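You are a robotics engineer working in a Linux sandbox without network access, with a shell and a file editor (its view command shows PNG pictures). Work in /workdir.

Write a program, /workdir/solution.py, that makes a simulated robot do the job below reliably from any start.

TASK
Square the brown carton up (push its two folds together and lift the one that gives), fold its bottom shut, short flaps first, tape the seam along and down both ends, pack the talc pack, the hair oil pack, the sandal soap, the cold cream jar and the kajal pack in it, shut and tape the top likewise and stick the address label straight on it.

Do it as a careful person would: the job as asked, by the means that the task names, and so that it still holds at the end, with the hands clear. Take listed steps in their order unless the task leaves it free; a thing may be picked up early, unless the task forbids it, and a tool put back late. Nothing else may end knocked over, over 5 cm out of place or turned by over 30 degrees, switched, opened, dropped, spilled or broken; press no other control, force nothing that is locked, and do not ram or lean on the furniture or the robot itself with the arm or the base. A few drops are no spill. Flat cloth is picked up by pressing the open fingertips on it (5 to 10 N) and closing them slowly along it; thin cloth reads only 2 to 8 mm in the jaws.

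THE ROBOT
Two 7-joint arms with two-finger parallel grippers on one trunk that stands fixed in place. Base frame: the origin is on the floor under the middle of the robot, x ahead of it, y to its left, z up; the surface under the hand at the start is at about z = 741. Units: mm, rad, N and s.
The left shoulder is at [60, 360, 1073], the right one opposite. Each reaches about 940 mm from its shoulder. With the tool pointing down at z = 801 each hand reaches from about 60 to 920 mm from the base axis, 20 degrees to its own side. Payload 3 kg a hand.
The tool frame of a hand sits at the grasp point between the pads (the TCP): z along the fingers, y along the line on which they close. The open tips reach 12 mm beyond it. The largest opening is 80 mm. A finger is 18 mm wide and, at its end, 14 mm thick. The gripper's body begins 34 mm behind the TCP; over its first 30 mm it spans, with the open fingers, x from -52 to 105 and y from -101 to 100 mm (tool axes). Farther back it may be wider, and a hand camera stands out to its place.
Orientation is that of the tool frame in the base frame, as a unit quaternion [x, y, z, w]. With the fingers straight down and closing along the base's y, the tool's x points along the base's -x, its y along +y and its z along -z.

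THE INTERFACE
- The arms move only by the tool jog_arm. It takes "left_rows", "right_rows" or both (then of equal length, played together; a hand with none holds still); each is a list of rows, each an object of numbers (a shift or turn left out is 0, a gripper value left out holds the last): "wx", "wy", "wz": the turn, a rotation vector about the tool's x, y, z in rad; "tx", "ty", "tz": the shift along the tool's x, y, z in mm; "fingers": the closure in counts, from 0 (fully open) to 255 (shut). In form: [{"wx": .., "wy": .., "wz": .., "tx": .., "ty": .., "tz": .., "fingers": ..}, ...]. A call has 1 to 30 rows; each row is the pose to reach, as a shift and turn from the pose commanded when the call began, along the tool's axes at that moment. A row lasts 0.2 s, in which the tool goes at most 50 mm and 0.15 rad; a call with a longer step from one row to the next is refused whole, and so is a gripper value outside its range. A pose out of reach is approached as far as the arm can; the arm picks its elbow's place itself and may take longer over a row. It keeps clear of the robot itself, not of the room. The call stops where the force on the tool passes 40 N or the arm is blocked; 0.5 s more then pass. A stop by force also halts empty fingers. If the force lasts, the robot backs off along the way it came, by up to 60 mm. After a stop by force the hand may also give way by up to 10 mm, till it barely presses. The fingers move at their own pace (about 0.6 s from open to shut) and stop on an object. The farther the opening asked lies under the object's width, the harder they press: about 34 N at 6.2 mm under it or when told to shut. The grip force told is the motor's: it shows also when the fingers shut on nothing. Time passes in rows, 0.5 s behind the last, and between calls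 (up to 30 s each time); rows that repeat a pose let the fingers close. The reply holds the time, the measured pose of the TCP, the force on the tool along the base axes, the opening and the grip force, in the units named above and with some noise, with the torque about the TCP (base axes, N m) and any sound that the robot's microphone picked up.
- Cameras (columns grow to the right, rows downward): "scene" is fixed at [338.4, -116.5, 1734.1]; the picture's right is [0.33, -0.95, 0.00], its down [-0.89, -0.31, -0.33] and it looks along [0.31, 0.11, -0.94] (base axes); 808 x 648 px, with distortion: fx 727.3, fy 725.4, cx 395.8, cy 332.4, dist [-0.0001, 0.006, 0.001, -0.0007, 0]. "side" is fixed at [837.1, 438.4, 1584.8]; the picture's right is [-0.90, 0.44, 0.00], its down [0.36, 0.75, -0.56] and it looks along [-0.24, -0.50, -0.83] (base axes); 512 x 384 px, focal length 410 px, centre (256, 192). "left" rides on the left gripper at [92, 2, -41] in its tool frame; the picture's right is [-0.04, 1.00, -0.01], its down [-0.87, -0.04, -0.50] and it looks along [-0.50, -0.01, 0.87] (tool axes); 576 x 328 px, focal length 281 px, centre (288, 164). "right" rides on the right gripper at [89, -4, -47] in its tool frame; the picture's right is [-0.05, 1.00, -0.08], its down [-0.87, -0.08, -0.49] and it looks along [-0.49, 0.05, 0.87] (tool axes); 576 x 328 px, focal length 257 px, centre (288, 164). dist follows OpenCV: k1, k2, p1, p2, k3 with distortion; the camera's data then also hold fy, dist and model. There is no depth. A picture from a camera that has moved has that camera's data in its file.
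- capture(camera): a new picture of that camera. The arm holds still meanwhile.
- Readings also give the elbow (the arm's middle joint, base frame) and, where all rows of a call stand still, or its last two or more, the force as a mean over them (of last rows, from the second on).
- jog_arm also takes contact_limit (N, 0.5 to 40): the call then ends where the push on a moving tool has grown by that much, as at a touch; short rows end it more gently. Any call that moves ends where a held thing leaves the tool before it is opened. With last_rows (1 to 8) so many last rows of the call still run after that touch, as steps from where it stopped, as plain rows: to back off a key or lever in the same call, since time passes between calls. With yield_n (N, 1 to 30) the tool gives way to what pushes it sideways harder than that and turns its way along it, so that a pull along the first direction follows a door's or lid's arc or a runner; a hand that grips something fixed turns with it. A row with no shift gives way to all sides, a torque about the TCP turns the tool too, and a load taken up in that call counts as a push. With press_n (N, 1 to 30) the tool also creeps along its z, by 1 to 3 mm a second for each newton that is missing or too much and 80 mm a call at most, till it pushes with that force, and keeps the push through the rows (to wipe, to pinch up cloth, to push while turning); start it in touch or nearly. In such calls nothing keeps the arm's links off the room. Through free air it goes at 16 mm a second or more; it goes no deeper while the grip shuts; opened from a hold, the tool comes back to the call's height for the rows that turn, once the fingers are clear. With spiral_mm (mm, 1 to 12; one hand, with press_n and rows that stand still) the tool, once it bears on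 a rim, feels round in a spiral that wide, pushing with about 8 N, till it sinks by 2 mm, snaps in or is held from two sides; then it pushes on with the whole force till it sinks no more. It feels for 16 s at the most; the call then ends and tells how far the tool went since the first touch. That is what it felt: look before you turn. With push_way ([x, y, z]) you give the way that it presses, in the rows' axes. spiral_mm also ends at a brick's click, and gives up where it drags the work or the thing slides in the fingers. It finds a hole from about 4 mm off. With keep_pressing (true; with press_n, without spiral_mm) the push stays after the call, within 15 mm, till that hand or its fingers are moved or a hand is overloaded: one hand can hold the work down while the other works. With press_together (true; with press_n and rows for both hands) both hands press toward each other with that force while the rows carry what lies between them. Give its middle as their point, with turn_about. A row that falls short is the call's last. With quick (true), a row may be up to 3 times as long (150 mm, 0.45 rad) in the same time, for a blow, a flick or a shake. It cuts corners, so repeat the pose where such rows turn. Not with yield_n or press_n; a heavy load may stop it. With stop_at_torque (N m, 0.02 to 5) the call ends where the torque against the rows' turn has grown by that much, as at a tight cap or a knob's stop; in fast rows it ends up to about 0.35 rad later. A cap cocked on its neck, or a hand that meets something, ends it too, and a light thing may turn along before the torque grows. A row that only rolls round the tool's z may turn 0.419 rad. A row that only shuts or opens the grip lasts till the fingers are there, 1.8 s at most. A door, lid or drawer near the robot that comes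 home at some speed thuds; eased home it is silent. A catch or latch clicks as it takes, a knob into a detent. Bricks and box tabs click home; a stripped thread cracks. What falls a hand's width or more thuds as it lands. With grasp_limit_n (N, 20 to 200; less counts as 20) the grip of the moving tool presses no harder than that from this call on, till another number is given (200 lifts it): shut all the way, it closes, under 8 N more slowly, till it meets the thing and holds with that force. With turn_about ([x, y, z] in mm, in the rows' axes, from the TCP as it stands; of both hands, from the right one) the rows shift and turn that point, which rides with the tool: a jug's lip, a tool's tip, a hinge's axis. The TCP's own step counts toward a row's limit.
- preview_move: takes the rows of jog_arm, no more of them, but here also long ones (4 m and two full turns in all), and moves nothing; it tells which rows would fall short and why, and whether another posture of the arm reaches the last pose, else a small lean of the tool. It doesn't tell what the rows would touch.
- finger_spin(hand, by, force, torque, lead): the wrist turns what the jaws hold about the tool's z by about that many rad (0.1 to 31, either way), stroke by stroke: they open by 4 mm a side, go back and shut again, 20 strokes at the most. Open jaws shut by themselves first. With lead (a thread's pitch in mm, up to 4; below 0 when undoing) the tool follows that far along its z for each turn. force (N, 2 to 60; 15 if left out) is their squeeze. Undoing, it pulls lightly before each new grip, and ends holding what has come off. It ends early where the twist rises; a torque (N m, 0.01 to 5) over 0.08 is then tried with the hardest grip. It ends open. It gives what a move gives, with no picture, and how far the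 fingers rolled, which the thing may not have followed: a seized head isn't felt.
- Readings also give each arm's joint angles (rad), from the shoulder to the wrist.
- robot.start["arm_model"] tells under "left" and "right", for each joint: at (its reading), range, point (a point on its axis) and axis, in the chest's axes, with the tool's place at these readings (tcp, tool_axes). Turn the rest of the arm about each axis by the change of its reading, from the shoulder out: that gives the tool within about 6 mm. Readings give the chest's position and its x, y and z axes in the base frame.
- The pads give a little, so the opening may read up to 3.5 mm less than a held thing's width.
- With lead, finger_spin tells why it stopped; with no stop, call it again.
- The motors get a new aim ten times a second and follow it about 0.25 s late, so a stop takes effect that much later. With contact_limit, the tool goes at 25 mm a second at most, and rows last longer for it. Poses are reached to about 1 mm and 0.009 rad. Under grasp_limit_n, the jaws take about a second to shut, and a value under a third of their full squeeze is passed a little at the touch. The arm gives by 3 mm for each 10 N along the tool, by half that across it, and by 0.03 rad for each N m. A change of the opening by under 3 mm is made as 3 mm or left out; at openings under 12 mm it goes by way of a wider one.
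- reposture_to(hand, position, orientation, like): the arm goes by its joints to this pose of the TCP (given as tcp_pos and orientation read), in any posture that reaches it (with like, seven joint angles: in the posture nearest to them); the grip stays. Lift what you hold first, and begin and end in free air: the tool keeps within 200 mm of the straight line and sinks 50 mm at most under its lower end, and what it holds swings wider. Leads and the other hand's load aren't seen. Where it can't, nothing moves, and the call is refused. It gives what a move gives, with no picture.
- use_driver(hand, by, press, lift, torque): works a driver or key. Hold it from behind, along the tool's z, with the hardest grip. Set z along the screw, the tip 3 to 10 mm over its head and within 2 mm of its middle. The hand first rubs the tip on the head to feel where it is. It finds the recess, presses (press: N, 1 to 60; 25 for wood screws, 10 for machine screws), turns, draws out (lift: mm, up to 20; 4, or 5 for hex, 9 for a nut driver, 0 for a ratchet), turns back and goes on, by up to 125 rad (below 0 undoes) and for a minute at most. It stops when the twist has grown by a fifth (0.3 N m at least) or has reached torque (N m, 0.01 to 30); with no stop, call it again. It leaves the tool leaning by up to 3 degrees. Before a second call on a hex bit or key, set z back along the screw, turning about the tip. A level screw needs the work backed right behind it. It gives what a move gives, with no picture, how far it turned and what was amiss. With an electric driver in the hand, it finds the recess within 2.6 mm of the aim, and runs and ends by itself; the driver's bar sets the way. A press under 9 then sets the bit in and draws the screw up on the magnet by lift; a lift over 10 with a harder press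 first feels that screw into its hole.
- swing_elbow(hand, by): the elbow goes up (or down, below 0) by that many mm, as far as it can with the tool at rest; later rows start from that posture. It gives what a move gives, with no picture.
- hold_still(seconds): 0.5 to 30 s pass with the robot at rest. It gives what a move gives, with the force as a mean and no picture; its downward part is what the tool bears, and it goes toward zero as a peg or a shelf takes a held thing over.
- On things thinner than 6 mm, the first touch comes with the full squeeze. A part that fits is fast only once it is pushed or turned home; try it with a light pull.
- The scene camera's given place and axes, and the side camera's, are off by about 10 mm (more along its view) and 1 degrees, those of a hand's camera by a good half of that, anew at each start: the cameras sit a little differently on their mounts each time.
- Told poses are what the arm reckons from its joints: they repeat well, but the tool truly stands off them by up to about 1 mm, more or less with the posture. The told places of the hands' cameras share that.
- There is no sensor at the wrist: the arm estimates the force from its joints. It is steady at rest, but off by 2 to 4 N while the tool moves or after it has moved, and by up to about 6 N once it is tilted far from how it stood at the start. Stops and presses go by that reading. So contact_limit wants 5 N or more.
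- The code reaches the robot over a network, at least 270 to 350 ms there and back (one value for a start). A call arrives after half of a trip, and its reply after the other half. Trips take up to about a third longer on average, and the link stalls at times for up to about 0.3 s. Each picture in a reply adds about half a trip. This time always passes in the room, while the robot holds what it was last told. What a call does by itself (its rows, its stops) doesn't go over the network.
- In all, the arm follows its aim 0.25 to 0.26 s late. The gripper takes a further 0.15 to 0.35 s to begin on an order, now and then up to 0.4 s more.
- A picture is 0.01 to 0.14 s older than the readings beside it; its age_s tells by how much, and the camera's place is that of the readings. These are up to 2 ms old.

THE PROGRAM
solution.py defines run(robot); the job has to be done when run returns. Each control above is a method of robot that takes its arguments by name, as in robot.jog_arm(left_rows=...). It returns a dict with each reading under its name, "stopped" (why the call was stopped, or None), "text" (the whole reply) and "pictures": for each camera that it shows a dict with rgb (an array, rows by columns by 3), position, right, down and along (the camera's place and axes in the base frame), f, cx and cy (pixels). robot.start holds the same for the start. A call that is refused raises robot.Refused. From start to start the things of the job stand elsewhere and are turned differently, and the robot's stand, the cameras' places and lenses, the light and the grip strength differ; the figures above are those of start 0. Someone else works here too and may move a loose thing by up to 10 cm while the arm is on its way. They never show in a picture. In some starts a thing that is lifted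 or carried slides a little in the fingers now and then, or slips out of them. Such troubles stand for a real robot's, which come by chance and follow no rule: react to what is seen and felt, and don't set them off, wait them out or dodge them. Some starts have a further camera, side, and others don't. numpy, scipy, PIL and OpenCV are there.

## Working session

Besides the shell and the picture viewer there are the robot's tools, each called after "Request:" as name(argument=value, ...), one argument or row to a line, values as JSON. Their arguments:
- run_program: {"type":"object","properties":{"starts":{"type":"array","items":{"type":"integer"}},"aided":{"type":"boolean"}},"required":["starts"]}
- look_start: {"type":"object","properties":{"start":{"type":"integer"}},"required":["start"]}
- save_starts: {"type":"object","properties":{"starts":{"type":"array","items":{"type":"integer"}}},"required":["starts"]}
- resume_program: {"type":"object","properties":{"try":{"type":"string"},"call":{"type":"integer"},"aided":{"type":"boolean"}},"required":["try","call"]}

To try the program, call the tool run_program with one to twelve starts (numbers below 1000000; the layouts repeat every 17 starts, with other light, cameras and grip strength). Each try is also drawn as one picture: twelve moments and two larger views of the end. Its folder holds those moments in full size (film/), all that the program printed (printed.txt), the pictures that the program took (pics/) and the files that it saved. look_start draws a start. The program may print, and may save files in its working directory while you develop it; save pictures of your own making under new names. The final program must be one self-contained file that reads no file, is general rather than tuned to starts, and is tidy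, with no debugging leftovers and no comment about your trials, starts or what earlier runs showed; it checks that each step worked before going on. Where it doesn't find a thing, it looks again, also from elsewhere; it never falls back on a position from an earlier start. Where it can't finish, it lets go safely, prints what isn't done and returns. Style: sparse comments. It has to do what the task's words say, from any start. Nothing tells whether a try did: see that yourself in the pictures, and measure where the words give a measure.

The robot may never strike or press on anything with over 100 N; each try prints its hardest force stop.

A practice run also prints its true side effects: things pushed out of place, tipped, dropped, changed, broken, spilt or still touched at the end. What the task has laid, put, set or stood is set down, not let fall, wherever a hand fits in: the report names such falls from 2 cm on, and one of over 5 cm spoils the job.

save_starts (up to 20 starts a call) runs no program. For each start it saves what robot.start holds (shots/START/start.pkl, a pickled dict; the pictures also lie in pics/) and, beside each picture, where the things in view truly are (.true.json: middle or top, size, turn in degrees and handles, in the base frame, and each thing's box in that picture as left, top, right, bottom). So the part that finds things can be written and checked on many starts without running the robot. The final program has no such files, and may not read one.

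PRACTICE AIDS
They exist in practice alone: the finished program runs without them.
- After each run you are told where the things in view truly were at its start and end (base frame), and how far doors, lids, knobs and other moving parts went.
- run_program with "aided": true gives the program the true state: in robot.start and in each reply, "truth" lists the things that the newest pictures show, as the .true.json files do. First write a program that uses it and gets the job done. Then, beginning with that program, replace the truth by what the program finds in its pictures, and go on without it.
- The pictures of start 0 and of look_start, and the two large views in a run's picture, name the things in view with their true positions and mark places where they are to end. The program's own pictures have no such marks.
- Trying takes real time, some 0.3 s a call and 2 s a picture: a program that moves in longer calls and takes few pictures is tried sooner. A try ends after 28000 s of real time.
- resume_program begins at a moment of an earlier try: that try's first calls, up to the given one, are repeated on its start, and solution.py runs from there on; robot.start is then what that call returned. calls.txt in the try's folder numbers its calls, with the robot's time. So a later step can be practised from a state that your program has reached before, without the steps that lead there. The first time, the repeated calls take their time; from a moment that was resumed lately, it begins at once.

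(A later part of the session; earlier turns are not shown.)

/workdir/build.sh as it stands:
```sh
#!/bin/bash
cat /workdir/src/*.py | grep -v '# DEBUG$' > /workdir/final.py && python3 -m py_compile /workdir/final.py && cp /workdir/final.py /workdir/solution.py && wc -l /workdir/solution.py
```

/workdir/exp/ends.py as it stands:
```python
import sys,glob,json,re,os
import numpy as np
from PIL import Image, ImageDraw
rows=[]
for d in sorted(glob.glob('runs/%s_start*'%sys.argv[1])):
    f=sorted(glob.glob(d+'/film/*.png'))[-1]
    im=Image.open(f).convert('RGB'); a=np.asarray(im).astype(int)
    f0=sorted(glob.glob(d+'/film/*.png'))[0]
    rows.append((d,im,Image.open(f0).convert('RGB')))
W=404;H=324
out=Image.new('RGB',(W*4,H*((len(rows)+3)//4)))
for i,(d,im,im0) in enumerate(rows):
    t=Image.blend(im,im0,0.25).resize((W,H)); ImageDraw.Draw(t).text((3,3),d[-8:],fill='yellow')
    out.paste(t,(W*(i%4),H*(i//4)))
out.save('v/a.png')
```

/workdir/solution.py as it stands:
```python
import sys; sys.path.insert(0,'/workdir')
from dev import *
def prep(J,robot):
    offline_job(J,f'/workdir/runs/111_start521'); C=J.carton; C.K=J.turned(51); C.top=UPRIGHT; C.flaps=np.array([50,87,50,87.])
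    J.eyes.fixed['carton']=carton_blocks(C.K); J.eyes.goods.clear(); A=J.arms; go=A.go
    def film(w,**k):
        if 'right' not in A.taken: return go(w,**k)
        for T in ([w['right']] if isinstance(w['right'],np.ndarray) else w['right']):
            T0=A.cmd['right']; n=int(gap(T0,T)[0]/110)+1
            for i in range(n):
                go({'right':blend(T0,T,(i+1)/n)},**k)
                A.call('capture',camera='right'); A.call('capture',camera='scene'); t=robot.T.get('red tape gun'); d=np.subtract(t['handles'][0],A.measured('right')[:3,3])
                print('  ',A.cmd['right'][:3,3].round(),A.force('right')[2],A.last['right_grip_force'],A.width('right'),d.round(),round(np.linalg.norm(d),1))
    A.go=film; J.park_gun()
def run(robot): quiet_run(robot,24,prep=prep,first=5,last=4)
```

```bash
cd /workdir && grep -v slid runs/118_start521/log.txt | head -14; cat v/p1.txt | cut -c1-600
```

```text
   [2] see tape gun 479 -346 300 [1] q100 e(10.2 84.4 -36.0)
   [4] see tape gun 436 -418 337 [1] q97 e(0.3 1.3 0.7)
   [6] see tape gun 436 -418 336 [1] q96 e(0.0 1.6 0.4)
   [ 384. -399.  855.] -3.7 16.8 22.1 [ 39. -17. -14.] 45.1
   [ 372. -397.  952.] -1.1 16.8 22.1 [ 31. -14. -35.] 49.3
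   [ 361. -396. 1049.] -2.9 16.8 22.1 [  7.  -4. -53.] 54.0
   [ 447. -457. 1074.] -3.1 17.0 22.1 [  7.  -4. -53.] 53.6
   [ 534. -519. 1099.] -3.7 16.4 22.1 [  7.  -4. -52.] 52.9
   [ 620. -580. 1124.] -3.9 17.3 22.1 [  7.  -3. -53.] 53.3
   [ 655. -633. 1119.] -3.7 16.5 22.1 [ 12.   1. -53.] 54.1
   [ 690. -687. 1114.] -3.6 17.2 22.1 [ 12.   0. -54.] 55.4
   [ 745. -682. 1040.] -2.6 21.7 21.9 [ 25.   2. -49.] 55.1
   [ 735. -683. 1014.] -3.4 21.8 21.9 [ 24.   2. -49.] 55.0
   [ 660. -689.  992.] 1.9 21.6 22.1 [ 30.   2. -47.] 55.8
401 6 18s; 401 6 12s; 401 5 10s; 401 5 14s; 401 5 11s; 404 4 5s; 404 4 6s; 404 3 4s; 404 3 4s; 404 4 5s; 408 2 2s; 408 1 1s; 408 2 2s; 408 1 2s; 408 1 1s; 409 1 10 | Sr:sandal>700,20 Dr:talc>825,-92 Dr:talc>799,-86 Sl:sandal>700,80 Dl:oil>735,7 Sl:oil>620,260 M:kajal>621,-50 Sr:talc>600,40 Dl:kajal>616,-69 Sl:kajal>740,20 | ok ok ok ok Sl:kajal>740,20 ok 26s
409 8 18s; 409 7 19s; 409 7 8s; 409 1 14 | Sr:sandal>700,20 Dr:talc>827,-94 Dr:talc>808,-90 Sl:sandal>700,80 Dl:oil>748,8 Sr:oil>620,260 Sl:kajal>600,80 Sl:sandal>740,240 Sr:talc>720,40 | ok ok Sl:sandal>700,80 ok M:cream>691,141 ok ok 27s
410 4 4s; 410 5 5s; 410 5 5s; 410 5 4s; 410 5 5s; 411 3 3s; 411 3 4s; 411 4 5s; 411 2 5s; 411 3 6s; 412 4 3s; 412 3 3s; 412 4 3s; 412 4 5s; 412 5 3s; 415 3 7s; 415 3 4s; 415 3 6s; 415 3 4s; 415 3 5s; 402 5 5s; 402 5 5s; 402 4 5s; 402 5 5s; 402 5 4s; 403 5 5s; 403 6 7s; 403 6 5s; 403 6 5s; 403 5 5s; 405 14 10 | Sr:oil>640,20 M:talc>891,-66 Sr:sandal>600,200 Dr:talc>826,-66 Sl:oil>700,260 Dl:kajal>668,28 Sl:kajal>800,260 FAIL no hand gets at the talc pack 24s [828. -70.]11
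405 8 13s; 405 9 16s; 405 14 13 | Sr:oil>640,20 Dr:talc>850,-111 Sr:talc>640,240 Dr:sandal>785,-17 Dr:sandal>770,-6 Dr:sandal>752,-12 Dr:sandal>769,-14 Dr:sandal>746,-8 Sl:sandal>780,260 | ok ok Sl:sandal>640,240 ok M:cream>650,185 ok Dl:kajal>632,217 Sl:kajal>640,220 ok 22s
405 9 15s; 406 5 5s; 406 5 5s; 406 5 4s; 406 5 5s; 406 9 15s; 407 3 4s; 407 4 4s; 407 3 4s; 407 3 4s; 407 3 5s; 413 6 5s; 413 4 4s; 413 5 5s; 413 5 5s; 413 6 5s; 414 6 10 | Sl:talc>600,260 M:kajal>912,8 Sl:sandal>660,20 Sl:sandal>740,260 Sl:cream>580,0 FAIL no hand gets at the kajal pack 7s [598. 262.]-157
414 3 4s; 414 3 2s; 414 2 2s; 414 2 2s; 416 4 4s; 416 4 3s; 416 4 4s; 416 8 13 | Sl:talc>680,20 Sl:oil>560,240 | ok ok ok Sl:cream>660,200 ok M:kajal>870,14 HAUL FAIL no hand gets at the kajal pack 6s [870.  14.]118
416 4 4s; 417 5 6s; 417 6 8s; 417 6 7s; 417 4 4s; 417 6 6s; 
```

```bash
cd /workdir && ./build.sh && python3 -m pyflakes solution.py 2>&1 | head; python3 -c "import ast;ast.parse(open('solution.py').read())" && wc -l solution.py && grep -c DEBUG solution.py; cp solution.py v/final_119.py; python3 exp/ends.py 111
```

```text
1855 /workdir/solution.py
python3.13: No module named pyflakes
1855 solution.py
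0
```

View /workdir/v/a.png

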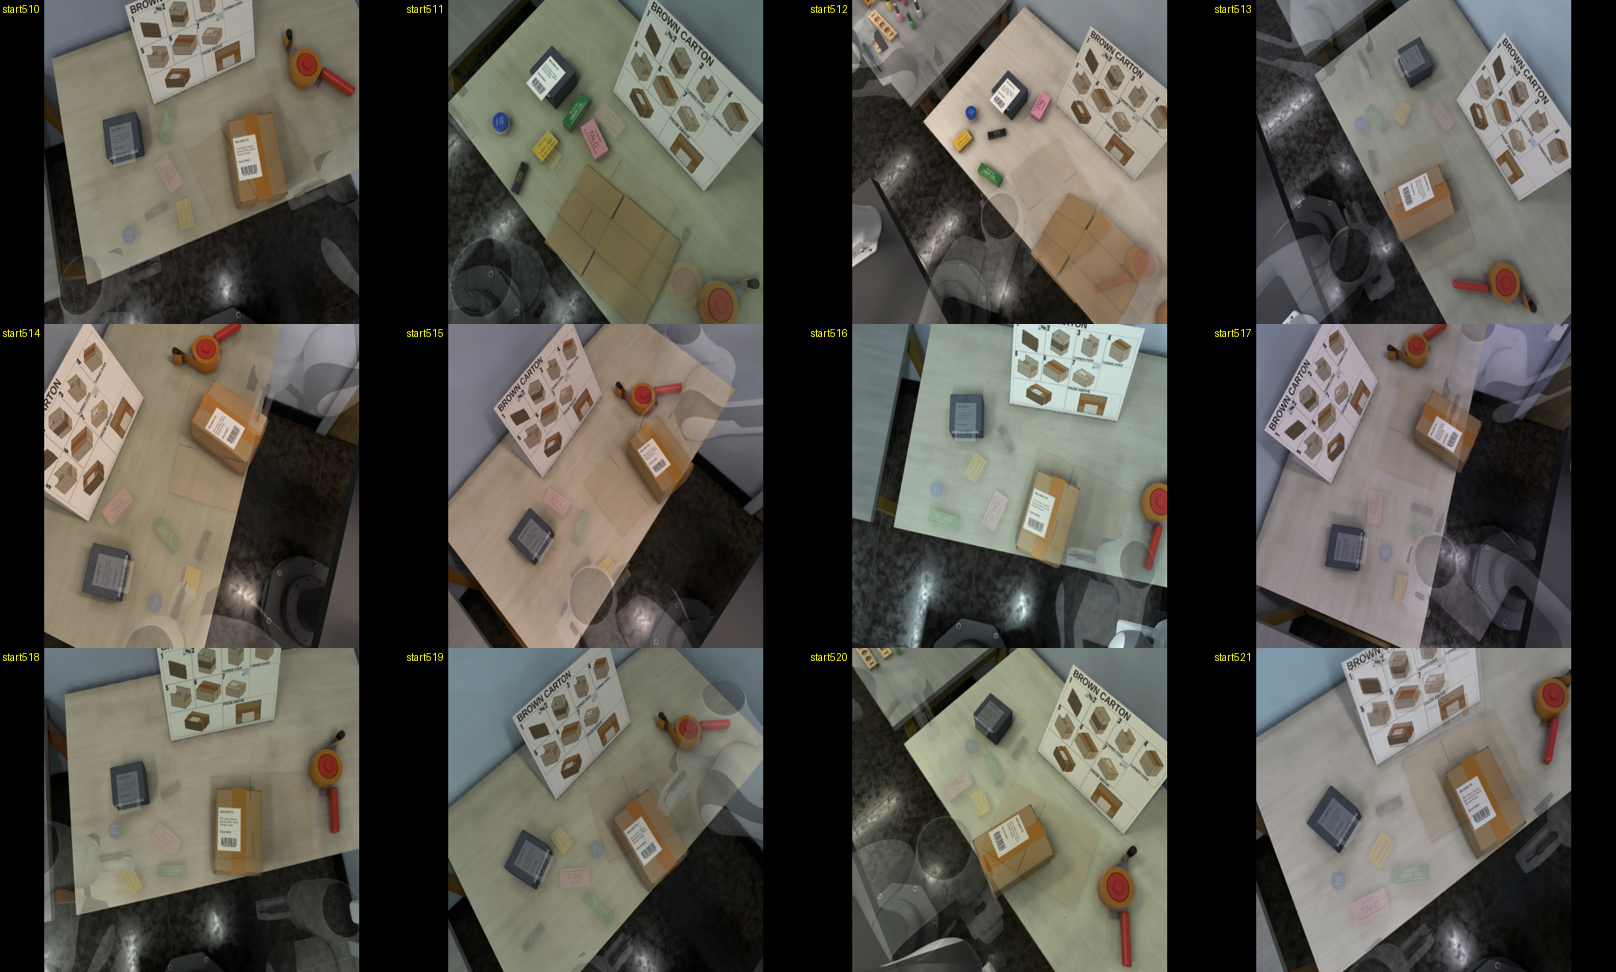

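Request:
run_program(
  starts=[522,523,524,525,526,527,528,529,530,531,532,533],
)

```text
start 522: the program ran to its end; ended at 1555 s after 718 calls; force stops 0; side effects: none; picture: runs/119_start522/film.png
truly, at the start (base frame, mm): brown carton middle [722.0, -106.0, 745.0], turned -95.0 degrees; talc pack middle [668.0, 250.0, 758.0], turned -72.0 degrees; brown carton inside top [680.0, -102.0, 822.0], turned -95.0 degrees; hair oil pack middle [639.0, 86.0, 761.0], turned 152.0 degrees; sandal soap middle [910.0, 117.0, 757.0], turned 172.0 degrees; cold cream jar middle [918.0, 342.0, 761.0], turned -66.0 degrees; kajal pack middle [754.0, 139.0, 753.0], turned 89.0 degrees; address label middle [867.0, 223.0, 819.0], turned -87.0 degrees; brown carton back bottom flap middle [623.0, -248.0, 755.0], turned to 0.0 degrees (shut 90.0, open 0.0); brown carton back wall middle [709.0, -255.0, 755.0], turned to 178.0 degrees (shut 90.0, open 0.0); brown carton right bottom flap middle [623.0, -283.0, 748.0], turned to -0.0 degrees (shut 90.0, open 0.0); brown carton right wall middle [705.0, -291.0, 748.0], turned to 2.0 degrees (shut 90.0, open 0.0); brown carton front bottom flap middle [636.0, -98.0, 745.0], turned to 0.0 degrees (shut 90.0, open 0.0); brown carton left bottom flap middle [643.0, -64.0, 752.0], turned to 0.0 degrees (shut 90.0, open 0.0); brown carton back top flap middle [795.0, -263.0, 755.0], turned to 0.0 degrees (shut 90.0, open 0.0); brown carton left wall middle [726.0, -71.0, 752.0], turned to 2.0 degrees (shut 90.0, open 0.0)
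truly, at the end (base frame, mm): brown carton middle [658.0, -163.0, 794.0], turned -9.0 degrees; talc pack middle [715.0, -248.0, 765.0], turned -100.0 degrees; brown carton inside top [645.0, -239.0, 752.0], turned -9.0 degrees; hair oil pack middle [577.0, -215.0, 768.0], turned -99.0 degrees; sandal soap middle [640.0, -230.0, 760.0], turned -100.0 degrees; cold cream jar middle [638.0, -223.0, 790.0], turned -28.0 degrees; kajal pack middle [705.0, -245.0, 789.0], turned 78.0 degrees; address label middle [649.0, -209.0, 844.0], turned -99.0 degrees; brown carton back top flap middle [640.0, -277.0, 842.0], turned to 90.2 degrees (shut 90.0, open 0.0); brown carton left top flap middle [573.0, -227.0, 838.0], turned to 89.9 degrees (shut 90.0, open 0.0); brown carton back wall middle [634.0, -315.0, 794.0], turned to 90.3 degrees (shut 90.0, open 0.0); brown carton left wall middle [535.0, -221.0, 794.0], turned to 89.7 degrees (shut 90.0, open 0.0)
truly, parts that move: brown carton back bottom flap turns from 90 (shut) to 0 (open) degrees: 0 at the start, 0 to 90.3 on the way, 90 at the end; brown carton back wall turns from 90 (shut) to 0 (open) degrees: 178 at the start, 47.9 to 178 on the way, 90.3 at the end; brown carton right bottom flap turns from 90 (shut) to 0 (open) degrees: -0 at the start, -0 to 100.7 on the way, 89.7 at the end; brown carton right wall turns from 90 (shut) to 0 (open) degrees: 2 at the start, 2 to 132.1 on the way, 89.7 at the end; brown carton front bottom flap turns from 90 (shut) to 0 (open) degrees: 0 at the start, 0 to 90.3 on the way, 90 at the end; brown carton left bottom flap turns from 90 (shut) to 0 (open) degrees: 0 at the start, 0 to 99.8 on the way, 89.7 at the end; brown carton back top flap turns from 90 (shut) to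 0 (open) degrees: 0 at the start, -43.7 to 90.3 on the way, 90.2 at the end; brown carton left wall turns from 90 (shut) to 0 (open) degrees: 2 at the start, 2 to 132.1 on the way, 89.7 at the end
The parcel is packed, taped and labelled.

start 523: the program ran to its end; ended at 1605 s after 695 calls; force stops 0; side effects: none; picture: runs/119_start523/film.png
truly, at the start (base frame, mm): brown carton middle [754.0, -189.0, 735.0], turned -78.0 degrees; talc pack middle [846.0, -1.0, 747.0], turned -8.0 degrees; brown carton inside top [713.0, -198.0, 811.0], turned -78.0 degrees; hair oil pack middle [584.0, 14.0, 750.0], turned 125.0 degrees; sandal soap middle [597.0, 115.0, 746.0], turned 62.0 degrees; cold cream jar middle [683.0, 210.0, 751.0], turned -65.0 degrees; kajal pack middle [746.0, -17.0, 742.0], turned -84.0 degrees; address label middle [827.0, 122.0, 808.0], turned -84.0 degrees; brown carton left bottom flap middle [666.0, -172.0, 741.0], turned to 0.0 degrees (shut 90.0, open 0.0); brown carton front bottom flap middle [670.0, -207.0, 735.0], turned to 0.0 degrees (shut 90.0, open 0.0); brown carton back bottom flap middle [701.0, -353.0, 744.0], turned to 0.0 degrees (shut 90.0, open 0.0); label feeder middle [853.0, 125.0, 770.0], turned -84.0 degrees; brown carton left wall middle [747.0, -155.0, 741.0], turned to 2.0 degrees (shut 90.0, open 0.0)
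truly, at the end (base frame, mm): brown carton middle [662.0, -164.0, 783.0], turned -9.0 degrees; talc pack middle [718.0, -245.0, 754.0], turned 81.0 degrees; brown carton inside top [651.0, -240.0, 741.0], turned -9.0 degrees; hair oil pack middle [580.0, -219.0, 757.0], turned -100.0 degrees; sandal soap middle [646.0, -231.0, 749.0], turned 81.0 degrees; cold cream jar middle [644.0, -227.0, 780.0], turned -25.0 degrees; kajal pack middle [708.0, -243.0, 778.0], turned -99.0 degrees; address label middle [654.0, -208.0, 833.0], turned -99.0 degrees; brown carton back top flap middle [645.0, -278.0, 831.0], turned to 90.2 degrees (shut 90.0, open 0.0); brown carton left top flap middle [578.0, -229.0, 827.0], turned to 89.9 degrees (shut 90.0, open 0.0); brown carton back wall middle [639.0, -316.0, 783.0], turned to 90.1 degrees (shut 90.0, open 0.0); brown carton left wall middle [540.0, -223.0, 783.0], turned to 89.9 degrees (shut 90.0, open 0.0); rack shelf middle [531.0, 809.0, 740.0], turned -84.0 degrees
truly, parts that move: brown carton left bottom flap turns from 90 (shut) to 0 (open) degrees: 0 at the start, 0 to 103.4 on the way, 89.7 at the end; brown carton front bottom flap turns from 90 (shut) to 0 (open) degrees: 0 at the start, 0 to 90.3 on the way, 90 at the end; brown carton back bottom flap turns from 90 (shut) to 0 (open) degrees: 0 at the start, 0 to 90.3 on the way, 90 at the end; brown carton left wall turns from 90 (shut) to 0 (open) degrees: 2 at the start, 2 to 132.2 on the way, 89.9 at the end; brown carton left top flap turns from 90 (shut) to 0 (open) degrees: 0 at the start, -34.2 to 105.8 on the way, 89.9 at the end; brown carton front top flap turns from 90 (shut) to 0 (open) degrees: 0 at the start, -35.6 to 90.3 on the way, 90.2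 at the end; brown carton back wall turns from 90 (shut) to 0 (open) degrees: 178 at the start, 47.8 to 178 on the way, 90.1 at the end; brown carton right bottom flap turns from 90 (shut) to 0 (open) degrees: -0 at the start, -0 to 104.1 on the way, 89.7 at the end
Trying to square the carton up: a move was stopped: stopped in row 9 (right hand): the force on the tool changed by as much as was asked; the commanded pose now lies on the row's line, as far along as the tool got.
Trying to tape the top: the left hand can't reach [ 613. -246.  848.].
The parcel is packed, taped and labelled.

start 524: the program ran to its end; ended at 2069 s after 910 calls; force stops 0; side effects: none; picture: runs/119_start524/film.png
truly, at the start (base frame, mm): brown carton middle [717.0, -241.0, 734.0], turned -99.0 degrees; talc pack middle [871.0, -22.0, 749.0], turned 4.0 degrees; brown carton inside top [675.0, -234.0, 811.0], turned -99.0 degrees; hair oil pack middle [681.0, -21.0, 752.0], turned 75.0 degrees; sandal soap middle [763.0, -19.0, 747.0], turned -100.0 degrees; cold cream jar middle [623.0, 105.0, 750.0], turned -47.0 degrees; kajal pack middle [699.0, 149.0, 743.0], turned 87.0 degrees; address label middle [790.0, 111.0, 808.0], turned -88.0 degrees; label feeder middle [816.0, 112.0, 770.0], turned -88.0 degrees; brown carton back bottom flap middle [608.0, -374.0, 743.0], turned to 0.0 degrees (shut 90.0, open 0.0); brown carton back wall middle [693.0, -388.0, 743.0], turned to 178.0 degrees (shut 90.0, open 0.0); brown carton front bottom flap middle [632.0, -227.0, 734.0], turned to 0.0 degrees (shut 90.0, open 0.0); brown carton left bottom flap middle [641.0, -193.0, 741.0], turned to 0.0 degrees (shut 90.0, open 0.0); brown carton back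 top flap middle [778.0, -402.0, 743.0], turned to 0.0 degrees (shut 90.0, open 0.0); brown carton left wall middle [723.0, -206.0, 741.0], turned to 2.0 degrees (shut 90.0, open 0.0); brown carton front top flap middle [802.0, -255.0, 734.0], turned to 0.0 degrees (shut 90.0, open 0.0)
truly, at the end (base frame, mm): brown carton middle [659.0, -164.0, 782.0], turned -9.0 degrees; talc pack middle [720.0, -251.0, 756.0], turned 78.0 degrees; brown carton inside top [647.0, -240.0, 740.0], turned -9.0 degrees; hair oil pack middle [577.0, -216.0, 759.0], turned 79.0 degrees; sandal soap middle [644.0, -232.0, 750.0], turned -100.0 degrees; cold cream jar middle [641.0, -226.0, 782.0], turned 31.0 degrees; kajal pack middle [708.0, -248.0, 782.0], turned 78.0 degrees; address label middle [650.0, -208.0, 832.0], turned -99.0 degrees; brown carton back top flap middle [641.0, -278.0, 830.0], turned to 90.2 degrees (shut 90.0, open 0.0); brown carton left top flap middle [574.0, -228.0, 827.0], turned to 89.9 degrees (shut 90.0, open 0.0); brown carton back wall middle [635.0, -316.0, 782.0], turned to 90.2 degrees (shut 90.0, open 0.0); brown carton left wall middle [536.0, -222.0, 782.0], turned to 89.8 degrees (shut 90.0, open 0.0)
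truly, parts that move: brown carton back bottom flap turns from 90 (shut) to 0 (open) degrees: 0 at the start, 0 to 90.3 on the way, 90 at the end; brown carton back wall turns from 90 (shut) to 0 (open) degrees: 178 at the start, 47.5 to 178 on the way, 90.2 at the end; brown carton front bottom flap turns from 90 (shut) to 0 (open) degrees: 0 at the start, 0 to 90.3 on the way, 90 at the end; brown carton left bottom flap turns from 90 (shut) to 0 (open) degrees: 0 at the start, 0 to 100.9 on the way, 89.7 at the end; brown carton back top flap turns from 90 (shut) to 0 (open) degrees: 0 at the start, -43.2 to 90.3 on the way, 90.2 at the end; brown carton left wall turns from 90 (shut) to 0 (open) degrees: 2 at the start, 2 to 132.5 on the way, 89.8 at the end; brown carton front top flap turns from 90 (shut) to 0 (open) degrees: 0 at the start, -35 to 90.3 on the way, 90.2 at the end; brown carton left top flap turns from 90 (shut) to 0 (open) degrees: 0 at the start, -34.1 to 100.9 on the way, 89.9 at the end
Trying to square the carton up: the goods can't be moved off the place for the carton.
The parcel is packed, taped and labelled.

start 525: the program ran to its end; ended at 1547 s after 707 calls; force stops 0; side effects: none; picture: runs/119_start525/film.png
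truly, at the start (base frame, mm): brown carton middle [790.0, -258.0, 749.0], turned -116.0 degrees; talc pack middle [838.0, -14.0, 762.0], turned -93.0 degrees; brown carton inside top [752.0, -240.0, 826.0], turned -116.0 degrees; hair oil pack middle [698.0, -21.0, 765.0], turned 0.0 degrees; sandal soap middle [735.0, 184.0, 760.0], turned 83.0 degrees; cold cream jar middle [642.0, 89.0, 765.0], turned 98.0 degrees; kajal pack middle [659.0, -151.0, 757.0], turned 79.0 degrees; address label middle [865.0, 118.0, 822.0], turned -98.0 degrees; brown carton back bottom flap middle [647.0, -356.0, 758.0], turned to 0.0 degrees (shut 90.0, open 0.0); brown carton right bottom flap middle [635.0, -389.0, 751.0], turned to -0.0 degrees (shut 90.0, open 0.0); brown carton front bottom flap middle [713.0, -221.0, 749.0], turned to 0.0 degrees (shut 90.0, open 0.0); brown carton back wall middle [725.0, -393.0, 758.0], turned to 178.0 degrees (shut 90.0, open 0.0); brown carton right wall middle [710.0, -425.0, 751.0], turned to 2.0 degrees (shut 90.0, open 0.0); brown carton left bottom flap middle [731.0, -191.0, 755.0], turned to 0.0 degrees (shut 90.0, open 0.0); brown carton left wall middle [806.0, -227.0, 755.0], turned to 2.0 degrees (shut 90.0, open 0.0); brown carton back top flap middle [803.0, -431.0, 758.0], turned to 0.0 degrees (shut 90.0, open 0.0)
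truly, at the end (base frame, mm): brown carton middle [656.0, -164.0, 797.0], turned -9.0 degrees; talc pack middle [715.0, -247.0, 769.0], turned 79.0 degrees; brown carton inside top [645.0, -240.0, 755.0], turned -9.0 degrees; hair oil pack middle [575.0, -217.0, 772.0], turned 79.0 degrees; sandal soap middle [642.0, -232.0, 764.0], turned -100.0 degrees; kajal pack middle [703.0, -247.0, 793.0], turned 79.0 degrees; address label middle [649.0, -209.0, 847.0], turned -98.0 degrees; brown carton back top flap middle [640.0, -279.0, 845.0], turned to 90.2 degrees (shut 90.0, open 0.0); brown carton left top flap middle [573.0, -229.0, 841.0], turned to 89.9 degrees (shut 90.0, open 0.0); brown carton back wall middle [634.0, -316.0, 797.0], turned to 90.3 degrees (shut 90.0, open 0.0); brown carton left wall middle [535.0, -224.0, 797.0], turned to 89.7 degrees (shut 90.0, open 0.0)
truly, parts that move: brown carton back bottom flap turns from 90 (shut) to 0 (open) degrees: 0 at the start, 0 to 90.3 on the way, 90 at the end; brown carton right bottom flap turns from 90 (shut) to 0 (open) degrees: -0 at the start, -0 to 103.7 on the way, 89.7 at the end; brown carton front bottom flap turns from 90 (shut) to 0 (open) degrees: 0 at the start, 0 to 90.3 on the way, 90 at the end; brown carton back wall turns from 90 (shut) to 0 (open) degrees: 178 at the start, 47.8 to 178 on the way, 90.3 at the end; brown carton right wall turns from 90 (shut) to 0 (open) degrees: 2 at the start, 2 to 132.2 on the way, 89.7 at the end; brown carton left bottom flap turns from 90 (shut) to 0 (open) degrees: 0 at the start, 0 to 101.6 on the way, 89.7 at the end; brown carton left wall turns from 90 (shut) to 0 (open) degrees: 2 at the start, 2 to 100.8 on the way, 89.7 at the end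; brown carton back top flap turns from 90 (shut) to 0 (open) degrees: 0 at the start, -44.4 to 90.3 on the way, 90.2 at the end
The parcel is packed, taped and labelled.

start 526: the program ran to its end; ended at 1506 s after 667 calls; force stops 0; side effects: none; picture: runs/119_start526/film.png
truly, at the start (base frame, mm): brown carton middle [713.0, -111.0, 741.0], turned -94.0 degrees; talc pack middle [845.0, 101.0, 754.0], turned 51.0 degrees; brown carton inside top [671.0, -108.0, 818.0], turned -94.0 degrees; hair oil pack middle [723.0, 94.0, 757.0], turned -94.0 degrees; sandal soap middle [644.0, 115.0, 752.0], turned -86.0 degrees; cold cream jar middle [572.0, 238.0, 757.0], turned 158.0 degrees; kajal pack middle [550.0, 136.0, 749.0], turned -165.0 degrees; address label middle [755.0, 240.0, 815.0], turned -73.0 degrees; brown carton back bottom flap middle [616.0, -254.0, 750.0], turned to 0.0 degrees (shut 90.0, open 0.0); brown carton front bottom flap middle [627.0, -105.0, 741.0], turned to 0.0 degrees (shut 90.0, open 0.0); brown carton back wall middle [702.0, -261.0, 750.0], turned to 178.0 degrees (shut 90.0, open 0.0); brown carton left bottom flap middle [634.0, -70.0, 748.0], turned to 0.0 degrees (shut 90.0, open 0.0); brown carton right bottom flap middle [617.0, -289.0, 744.0], turned to -0.0 degrees (shut 90.0, open 0.0); brown carton left wall middle [716.0, -76.0, 748.0], turned to 2.0 degrees (shut 90.0, open 0.0); brown carton right wall middle [699.0, -296.0, 744.0], turned to 2.0 degrees (shut 90.0, open 0.0); brown carton back top flap middle [788.0, -267.0, 750.0], turned to 0.0 degrees (shut 90.0, open 0.0)
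truly, at the end (base frame, mm): brown carton middle [653.0, -164.0, 789.0], turned -9.0 degrees; talc pack middle [713.0, -249.0, 761.0], turned 79.0 degrees; brown carton inside top [641.0, -240.0, 747.0], turned -9.0 degrees; hair oil pack middle [574.0, -218.0, 764.0], turned -100.0 degrees; sandal soap middle [638.0, -231.0, 756.0], turned 80.0 degrees; cold cream jar middle [636.0, -227.0, 787.0], turned -166.0 degrees; kajal pack middle [702.0, -243.0, 785.0], turned -100.0 degrees; address label middle [647.0, -207.0, 839.0], turned -99.0 degrees; brown carton back top flap middle [638.0, -279.0, 837.0], turned to 90.2 degrees (shut 90.0, open 0.0); brown carton left top flap middle [570.0, -228.0, 834.0], turned to 89.9 degrees (shut 90.0, open 0.0); brown carton back wall middle [632.0, -316.0, 789.0], turned to 91.2 degrees (shut 90.0, open 0.0); brown carton left wall middle [532.0, -223.0, 789.0], turned to 88.8 degrees (shut 90.0, open 0.0)
truly, parts that move: brown carton back bottom flap turns from 90 (shut) to 0 (open) degrees: 0 at the start, 0 to 90.3 on the way, 90 at the end; brown carton front bottom flap turns from 90 (shut) to 0 (open) degrees: 0 at the start, 0 to 90.3 on the way, 90 at the end; brown carton back wall turns from 90 (shut) to 0 (open) degrees: 178 at the start, 47.9 to 178 on the way, 91.2 at the end; brown carton left bottom flap turns from 90 (shut) to 0 (open) degrees: 0 at the start, 0 to 100.1 on the way, 89.7 at the end; brown carton right bottom flap turns from 90 (shut) to 0 (open) degrees: -0 at the start, -0 to 101.7 on the way, 89.7 at the end; brown carton left wall turns from 90 (shut) to 0 (open) degrees: 2 at the start, 2 to 99.9 on the way, 88.8 at the end; brown carton right wall turns from 90 (shut) to 0 (open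) degrees: 2 at the start, 2 to 132.1 on the way, 88.8 at the end; brown carton back top flap turns from 90 (shut) to 0 (open) degrees: 0 at the start, -43.9 to 90.3 on the way, 90.2 at the end
The parcel is packed, taped and labelled.

start 527: the program ran to its end; ended at 1464 s after 646 calls; force stops 0; side effects: none; picture: runs/119_start527/film.png
truly, at the start (base frame, mm): brown carton middle [653.0, -157.0, 743.0], turned -77.0 degrees; talc pack middle [709.0, 51.0, 756.0], turned -160.0 degrees; brown carton inside top [612.0, -167.0, 820.0], turned -77.0 degrees; hair oil pack middle [850.0, 20.0, 759.0], turned 152.0 degrees; sandal soap middle [587.0, 30.0, 754.0], turned -2.0 degrees; cold cream jar middle [589.0, 223.0, 757.0], turned 78.0 degrees; kajal pack middle [625.0, 121.0, 751.0], turned 98.0 degrees; address label middle [821.0, 179.0, 816.0], turned -95.0 degrees; brown carton back bottom flap middle [603.0, -323.0, 752.0], turned to 0.0 degrees (shut 90.0, open 0.0); brown carton right bottom flap middle [615.0, -356.0, 746.0], turned to -0.0 degrees (shut 90.0, open 0.0); brown carton back wall middle [687.0, -303.0, 752.0], turned to 178.0 degrees (shut 90.0, open 0.0); brown carton right wall middle [695.0, -337.0, 746.0], turned to 2.0 degrees (shut 90.0, open 0.0); brown carton front bottom flap middle [569.0, -177.0, 743.0], turned to 0.0 degrees (shut 90.0, open 0.0); label feeder middle [847.0, 176.0, 779.0], turned -95.0 degrees; brown carton left bottom flap middle [565.0, -142.0, 750.0], turned to 0.0 degrees (shut 90.0, open 0.0); brown carton left wall middle [645.0, -123.0, 750.0], turned to 2.0 degrees (shut 90.0, open 0.0)
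truly, at the end (base frame, mm): brown carton middle [653.0, -162.0, 791.0], turned -9.0 degrees; talc pack middle [709.0, -250.0, 763.0], turned -100.0 degrees; brown carton inside top [642.0, -238.0, 749.0], turned -9.0 degrees; hair oil pack middle [572.0, -219.0, 766.0], turned -100.0 degrees; sandal soap middle [637.0, -233.0, 758.0], turned 80.0 degrees; cold cream jar middle [635.0, -229.0, 787.0], turned 116.0 degrees; kajal pack middle [698.0, -248.0, 787.0], turned 80.0 degrees; address label middle [651.0, -209.0, 841.0], turned -99.0 degrees; brown carton back top flap middle [636.0, -276.0, 839.0], turned to 90.2 degrees (shut 90.0, open 0.0); brown carton left top flap middle [569.0, -227.0, 836.0], turned to 89.9 degrees (shut 90.0, open 0.0); brown carton back wall middle [631.0, -314.0, 791.0], turned to 90.2 degrees (shut 90.0, open 0.0); brown carton left wall middle [531.0, -222.0, 791.0], turned to 89.8 degrees (shut 90.0, open 0.0)
truly, parts that move: brown carton back bottom flap turns from 90 (shut) to 0 (open) degrees: 0 at the start, 0 to 90.3 on the way, 90 at the end; brown carton right bottom flap turns from 90 (shut) to 0 (open) degrees: -0 at the start, -0 to 103.1 on the way, 89.7 at the end; brown carton back wall turns from 90 (shut) to 0 (open) degrees: 178 at the start, 48 to 178 on the way, 90.2 at the end; brown carton right wall turns from 90 (shut) to 0 (open) degrees: 2 at the start, 2 to 132 on the way, 89.8 at the end; brown carton front bottom flap turns from 90 (shut) to 0 (open) degrees: 0 at the start, 0 to 90.3 on the way, 90 at the end; brown carton left bottom flap turns from 90 (shut) to 0 (open) degrees: 0 at the start, 0 to 101.8 on the way, 89.7 at the end; brown carton left wall turns from 90 (shut) to 0 (open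) degrees: 2 at the start, 2 to 101.9 on the way, 89.8 at the end; brown carton left top flap turns from 90 (shut) to 0 (open) degrees: 0 at the start, -34 to 105.3 on the way, 89.9 at the end
The parcel is packed, taped and labelled.

start 528: the program ran to its end; ended at 1694 s after 758 calls; force stops 0; side effects: none; picture: runs/119_start528/film.png
truly, at the start (base frame, mm): brown carton middle [730.0, -171.0, 732.0], turned -84.0 degrees; talc pack middle [906.0, -96.0, 745.0], turned -91.0 degrees; brown carton inside top [688.0, -176.0, 809.0], turned -84.0 degrees; hair oil pack middle [843.0, 7.0, 748.0], turned 5.0 degrees; sandal soap middle [692.0, -9.0, 744.0], turned -82.0 degrees; cold cream jar middle [642.0, 178.0, 748.0], turned 56.0 degrees; kajal pack middle [582.0, 21.0, 740.0], turned -159.0 degrees; address label middle [830.0, 134.0, 805.0], turned -91.0 degrees; brown carton back bottom flap middle [661.0, -330.0, 741.0], turned to 0.0 degrees (shut 90.0, open 0.0); brown carton front bottom flap middle [644.0, -181.0, 732.0], turned to 0.0 degrees (shut 90.0, open 0.0); brown carton right bottom flap middle [668.0, -364.0, 735.0], turned to -0.0 degrees (shut 90.0, open 0.0); brown carton left bottom flap middle [644.0, -145.0, 739.0], turned to 0.0 degrees (shut 90.0, open 0.0); brown carton back wall middle [746.0, -320.0, 741.0], turned to 178.0 degrees (shut 90.0, open 0.0); brown carton right wall middle [750.0, -355.0, 735.0], turned to 2.0 degrees (shut 90.0, open 0.0); brown carton left wall middle [726.0, -136.0, 739.0], turned to 2.0 degrees (shut 90.0, open 0.0); brown carton back top flap middle [832.0, -311.0, 741.0], turned to 0.0 degrees (shut 90.0, open 0.0)
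truly, at the end (base frame, mm): brown carton middle [657.0, -164.0, 780.0], turned -9.0 degrees; talc pack middle [716.0, -254.0, 752.0], turned -102.0 degrees; brown carton inside top [645.0, -239.0, 738.0], turned -9.0 degrees; hair oil pack middle [577.0, -220.0, 755.0], turned 79.0 degrees; sandal soap middle [643.0, -235.0, 747.0], turned 80.0 degrees; cold cream jar middle [642.0, -232.0, 778.0], turned 95.0 degrees; kajal pack middle [702.0, -250.0, 777.0], turned -102.0 degrees; address label middle [651.0, -209.0, 830.0], turned -99.0 degrees; brown carton back top flap middle [639.0, -278.0, 828.0], turned to 90.2 degrees (shut 90.0, open 0.0); brown carton back wall middle [632.0, -315.0, 780.0], turned to 90.2 degrees (shut 90.0, open 0.0); brown carton left top flap middle [572.0, -227.0, 825.0], turned to 89.9 degrees (shut 90.0, open 0.0); brown carton left wall middle [534.0, -221.0, 780.0], turned to 89.8 degrees (shut 90.0, open 0.0); red tape gun middle [734.0, -584.0, 759.0], turned 65.0 degrees
truly, parts that move: brown carton back bottom flap turns from 90 (shut) to 0 (open) degrees: 0 at the start, 0 to 90.3 on the way, 90 at the end; brown carton front bottom flap turns from 90 (shut) to 0 (open) degrees: 0 at the start, 0 to 90.3 on the way, 90 at the end; brown carton right bottom flap turns from 90 (shut) to 0 (open) degrees: -0 at the start, -0 to 102.9 on the way, 89.7 at the end; brown carton left bottom flap turns from 90 (shut) to 0 (open) degrees: 0 at the start, 0 to 104.2 on the way, 89.7 at the end; brown carton back wall turns from 90 (shut) to 0 (open) degrees: 178 at the start, 47.9 to 178 on the way, 90.2 at the end; brown carton right wall turns from 90 (shut) to 0 (open) degrees: 2 at the start, 2 to 132.1 on the way, 89.8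 at the end; brown carton left wall turns from 90 (shut) to 0 (open) degrees: 2 at the start, 2 to 99.1 on the way, 89.8 at the end; brown carton back top flap turns from 90 (shut) to 0 (open) degrees: 0 at the start, -45.1 to 90.3 on the way, 90.2 at the end
The parcel is packed, taped and labelled.

start 529: the program ran to its end; ended at 1587 s after 697 calls; force stops 0; side effects: none; picture: runs/119_start529/film.png
truly, at the start (base frame, mm): brown carton middle [727.0, -17.0, 732.0], turned -100.0 degrees; talc pack middle [886.0, 201.0, 744.0], turned -164.0 degrees; brown carton inside top [685.0, -10.0, 809.0], turned -100.0 degrees; hair oil pack middle [556.0, 155.0, 747.0], turned -70.0 degrees; sandal soap middle [542.0, 331.0, 743.0], turned 0.0 degrees; cold cream jar middle [632.0, 384.0, 748.0], turned 25.0 degrees; kajal pack middle [672.0, 253.0, 740.0], turned 150.0 degrees; address label middle [774.0, 313.0, 805.0], turned -83.0 degrees; brown carton back bottom flap middle [616.0, -150.0, 741.0], turned to 0.0 degrees (shut 90.0, open 0.0); brown carton front bottom flap middle [642.0, -3.0, 732.0], turned to 0.0 degrees (shut 90.0, open 0.0); brown carton left bottom flap middle [652.0, 31.0, 739.0], turned to 0.0 degrees (shut 90.0, open 0.0); label feeder middle [800.0, 316.0, 768.0], turned -83.0 degrees; brown carton back wall middle [701.0, -165.0, 741.0], turned to 178.0 degrees (shut 90.0, open 0.0); brown carton left wall middle [733.0, 17.0, 739.0], turned to 2.0 degrees (shut 90.0, open 0.0); brown carton back top flap middle [786.0, -180.0, 741.0], turned to 0.0 degrees (shut 90.0, open 0.0)
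truly, at the end (base frame, mm): brown carton middle [653.0, -127.0, 780.0], turned -8.0 degrees; talc pack middle [712.0, -211.0, 752.0], turned -98.0 degrees; brown carton inside top [642.0, -203.0, 738.0], turned -8.0 degrees; hair oil pack middle [574.0, -182.0, 754.0], turned -99.0 degrees; sandal soap middle [637.0, -194.0, 746.0], turned 82.0 degrees; cold cream jar middle [634.0, -190.0, 777.0], turned 44.0 degrees; kajal pack middle [700.0, -209.0, 775.0], turned -99.0 degrees; address label middle [645.0, -172.0, 830.0], turned -98.0 degrees; brown carton back top flap middle [637.0, -242.0, 828.0], turned to 90.2 degrees (shut 90.0, open 0.0); brown carton back wall middle [631.0, -280.0, 780.0], turned to 90.2 degrees (shut 90.0, open 0.0); brown carton left top flap middle [569.0, -193.0, 825.0], turned to 89.9 degrees (shut 90.0, open 0.0); brown carton left wall middle [531.0, -188.0, 780.0], turned to 89.8 degrees (shut 90.0, open 0.0)
truly, parts that move: brown carton back bottom flap turns from 90 (shut) to 0 (open) degrees: 0 at the start, 0 to 90.3 on the way, 90 at the end; brown carton front bottom flap turns from 90 (shut) to 0 (open) degrees: 0 at the start, 0 to 90.3 on the way, 90 at the end; brown carton left bottom flap turns from 90 (shut) to 0 (open) degrees: 0 at the start, 0 to 102.4 on the way, 89.7 at the end; brown carton back wall turns from 90 (shut) to 0 (open) degrees: 178 at the start, 48 to 178 on the way, 90.2 at the end; brown carton left wall turns from 90 (shut) to 0 (open) degrees: 2 at the start, 2 to 132 on the way, 89.8 at the end; brown carton back top flap turns from 90 (shut) to 0 (open) degrees: 0 at the start, -44.3 to 90.3 on the way, 90.2 at the end; brown carton left top flap turns from 90 (shut) to 0 (open)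 degrees: 0 at the start, -34.3 to 102.3 on the way, 89.9 at the end; brown carton front top flap turns from 90 (shut) to 0 (open) degrees: 0 at the start, -34.8 to 90.3 on the way, 90.2 at the end
The parcel is packed, taped and labelled.

start 530: the program ran to its end; ended at 1715 s after 765 calls; force stops 0; side effects: none; picture: runs/119_start530/film.png
truly, at the start (base frame, mm): brown carton middle [694.0, -178.0, 748.0], turned -99.0 degrees; talc pack middle [885.0, -43.0, 761.0], turned 102.0 degrees; brown carton inside top [652.0, -172.0, 825.0], turned -99.0 degrees; hair oil pack middle [642.0, 95.0, 764.0], turned -75.0 degrees; sandal soap middle [745.0, 52.0, 760.0], turned 32.0 degrees; cold cream jar middle [572.0, 109.0, 763.0], turned -142.0 degrees; kajal pack middle [554.0, -25.0, 756.0], turned -102.0 degrees; address label middle [851.0, 180.0, 822.0], turned -93.0 degrees; brown carton back bottom flap middle [586.0, -313.0, 757.0], turned to 0.0 degrees (shut 90.0, open 0.0); brown carton back wall middle [671.0, -326.0, 757.0], turned to 178.0 degrees (shut 90.0, open 0.0); brown carton back top flap middle [756.0, -340.0, 757.0], turned to 0.0 degrees (shut 90.0, open 0.0); brown carton front bottom flap middle [609.0, -165.0, 748.0], turned to 0.0 degrees (shut 90.0, open 0.0); brown carton left bottom flap middle [618.0, -131.0, 755.0], turned to 0.0 degrees (shut 90.0, open 0.0); brown carton left wall middle [699.0, -144.0, 755.0], turned to 2.0 degrees (shut 90.0, open 0.0); brown carton front top flap middle [779.0, -192.0, 748.0], turned to 0.0 degrees (shut 90.0, open 0.0); brown carton left top flap middle [781.0, -156.0, 755.0], turned to 0.0 degrees (shut 90.0, open 0.0)
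truly, at the end (base frame, mm): brown carton middle [655.0, -163.0, 796.0], turned -9.0 degrees; talc pack middle [714.0, -249.0, 768.0], turned -102.0 degrees; brown carton inside top [644.0, -239.0, 754.0], turned -9.0 degrees; hair oil pack middle [576.0, -217.0, 771.0], turned -101.0 degrees; sandal soap middle [639.0, -230.0, 763.0], turned 80.0 degrees; cold cream jar middle [637.0, -228.0, 793.0], turned -63.0 degrees; kajal pack middle [704.0, -247.0, 792.0], turned -100.0 degrees; address label middle [651.0, -209.0, 847.0], turned -100.0 degrees; brown carton back top flap middle [638.0, -278.0, 845.0], turned to 90.2 degrees (shut 90.0, open 0.0); brown carton left top flap middle [571.0, -228.0, 841.0], turned to 89.9 degrees (shut 90.0, open 0.0); brown carton back wall middle [632.0, -315.0, 797.0], turned to 90.2 degrees (shut 90.0, open 0.0); brown carton left wall middle [533.0, -222.0, 797.0], turned to 89.8 degrees (shut 90.0, open 0.0)
truly, parts that move: brown carton back bottom flap turns from 90 (shut) to 0 (open) degrees: 0 at the start, 0 to 90.3 on the way, 90 at the end; brown carton back wall turns from 90 (shut) to 0 (open) degrees: 178 at the start, 47.4 to 178 on the way, 90.2 at the end; brown carton back top flap turns from 90 (shut) to 0 (open) degrees: 0 at the start, -43.8 to 90.3 on the way, 90.2 at the end; brown carton front bottom flap turns from 90 (shut) to 0 (open) degrees: 0 at the start, 0 to 90.3 on the way, 90 at the end; brown carton left bottom flap turns from 90 (shut) to 0 (open) degrees: 0 at the start, 0 to 101.1 on the way, 89.7 at the end; brown carton left wall turns from 90 (shut) to 0 (open) degrees: 2 at the start, 2 to 132.6 on the way, 89.8 at the end; brown carton front top flap turns from 90 (shut) to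 0 (open) degrees: 0 at the start, -35 to 90.3 on the way, 90.2 at the end; brown carton left top flap turns from 90 (shut) to 0 (open) degrees: 0 at the start, -34.4 to 101.8 on the way, 89.9 at the end
Trying to tape the top: the tape doesn't come off the gun.
The parcel is packed, taped and labelled.

start 531: the program ran to its end; ended at 1642 s after 730 calls; force stops 0; side effects: none; picture: runs/119_start531/film.png
truly, at the start (base frame, mm): brown carton middle [670.0, -121.0, 737.0], turned -79.0 degrees; talc pack middle [907.0, 118.0, 749.0], turned -110.0 degrees; brown carton inside top [628.0, -128.0, 813.0], turned -79.0 degrees; hair oil pack middle [716.0, 118.0, 752.0], turned 161.0 degrees; sandal soap middle [595.0, 196.0, 748.0], turned 97.0 degrees; cold cream jar middle [675.0, 288.0, 751.0], turned -22.0 degrees; kajal pack middle [595.0, 92.0, 745.0], turned -94.0 degrees; address label middle [817.0, 278.0, 810.0], turned -76.0 degrees; brown carton back bottom flap middle [613.0, -284.0, 746.0], turned to 0.0 degrees (shut 90.0, open 0.0); brown carton back wall middle [698.0, -268.0, 746.0], turned to 178.0 degrees (shut 90.0, open 0.0); brown carton right wall middle [704.0, -303.0, 739.0], turned to 2.0 degrees (shut 90.0, open 0.0); brown carton back top flap middle [782.0, -252.0, 746.0], turned to 0.0 degrees (shut 90.0, open 0.0); brown carton right top flap middle [785.0, -287.0, 739.0], turned to -0.0 degrees (shut 90.0, open 0.0); brown carton front bottom flap middle [585.0, -137.0, 737.0], turned to 0.0 degrees (shut 90.0, open 0.0); brown carton left bottom flap middle [582.0, -101.0, 743.0], turned to 0.0 degrees (shut 90.0, open 0.0); brown carton left wall middle [663.0, -86.0, 743.0], turned to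 2.0 degrees (shut 90.0, open 0.0)
truly, at the end (base frame, mm): brown carton middle [659.0, -164.0, 785.0], turned -9.0 degrees; talc pack middle [718.0, -243.0, 756.0], turned -102.0 degrees; brown carton inside top [647.0, -240.0, 743.0], turned -9.0 degrees; hair oil pack middle [581.0, -210.0, 759.0], turned -101.0 degrees; sandal soap middle [643.0, -235.0, 751.0], turned 81.0 degrees; cold cream jar middle [640.0, -234.0, 780.0], turned 14.0 degrees; kajal pack middle [706.0, -239.0, 780.0], turned 78.0 degrees; address label middle [652.0, -208.0, 835.0], turned -99.0 degrees; brown carton back top flap middle [641.0, -278.0, 833.0], turned to 90.2 degrees (shut 90.0, open 0.0); brown carton left top flap middle [574.0, -228.0, 829.0], turned to 89.9 degrees (shut 90.0, open 0.0); brown carton back wall middle [635.0, -316.0, 785.0], turned to 90.2 degrees (shut 90.0, open 0.0); brown carton left wall middle [536.0, -222.0, 785.0], turned to 89.8 degrees (shut 90.0, open 0.0)
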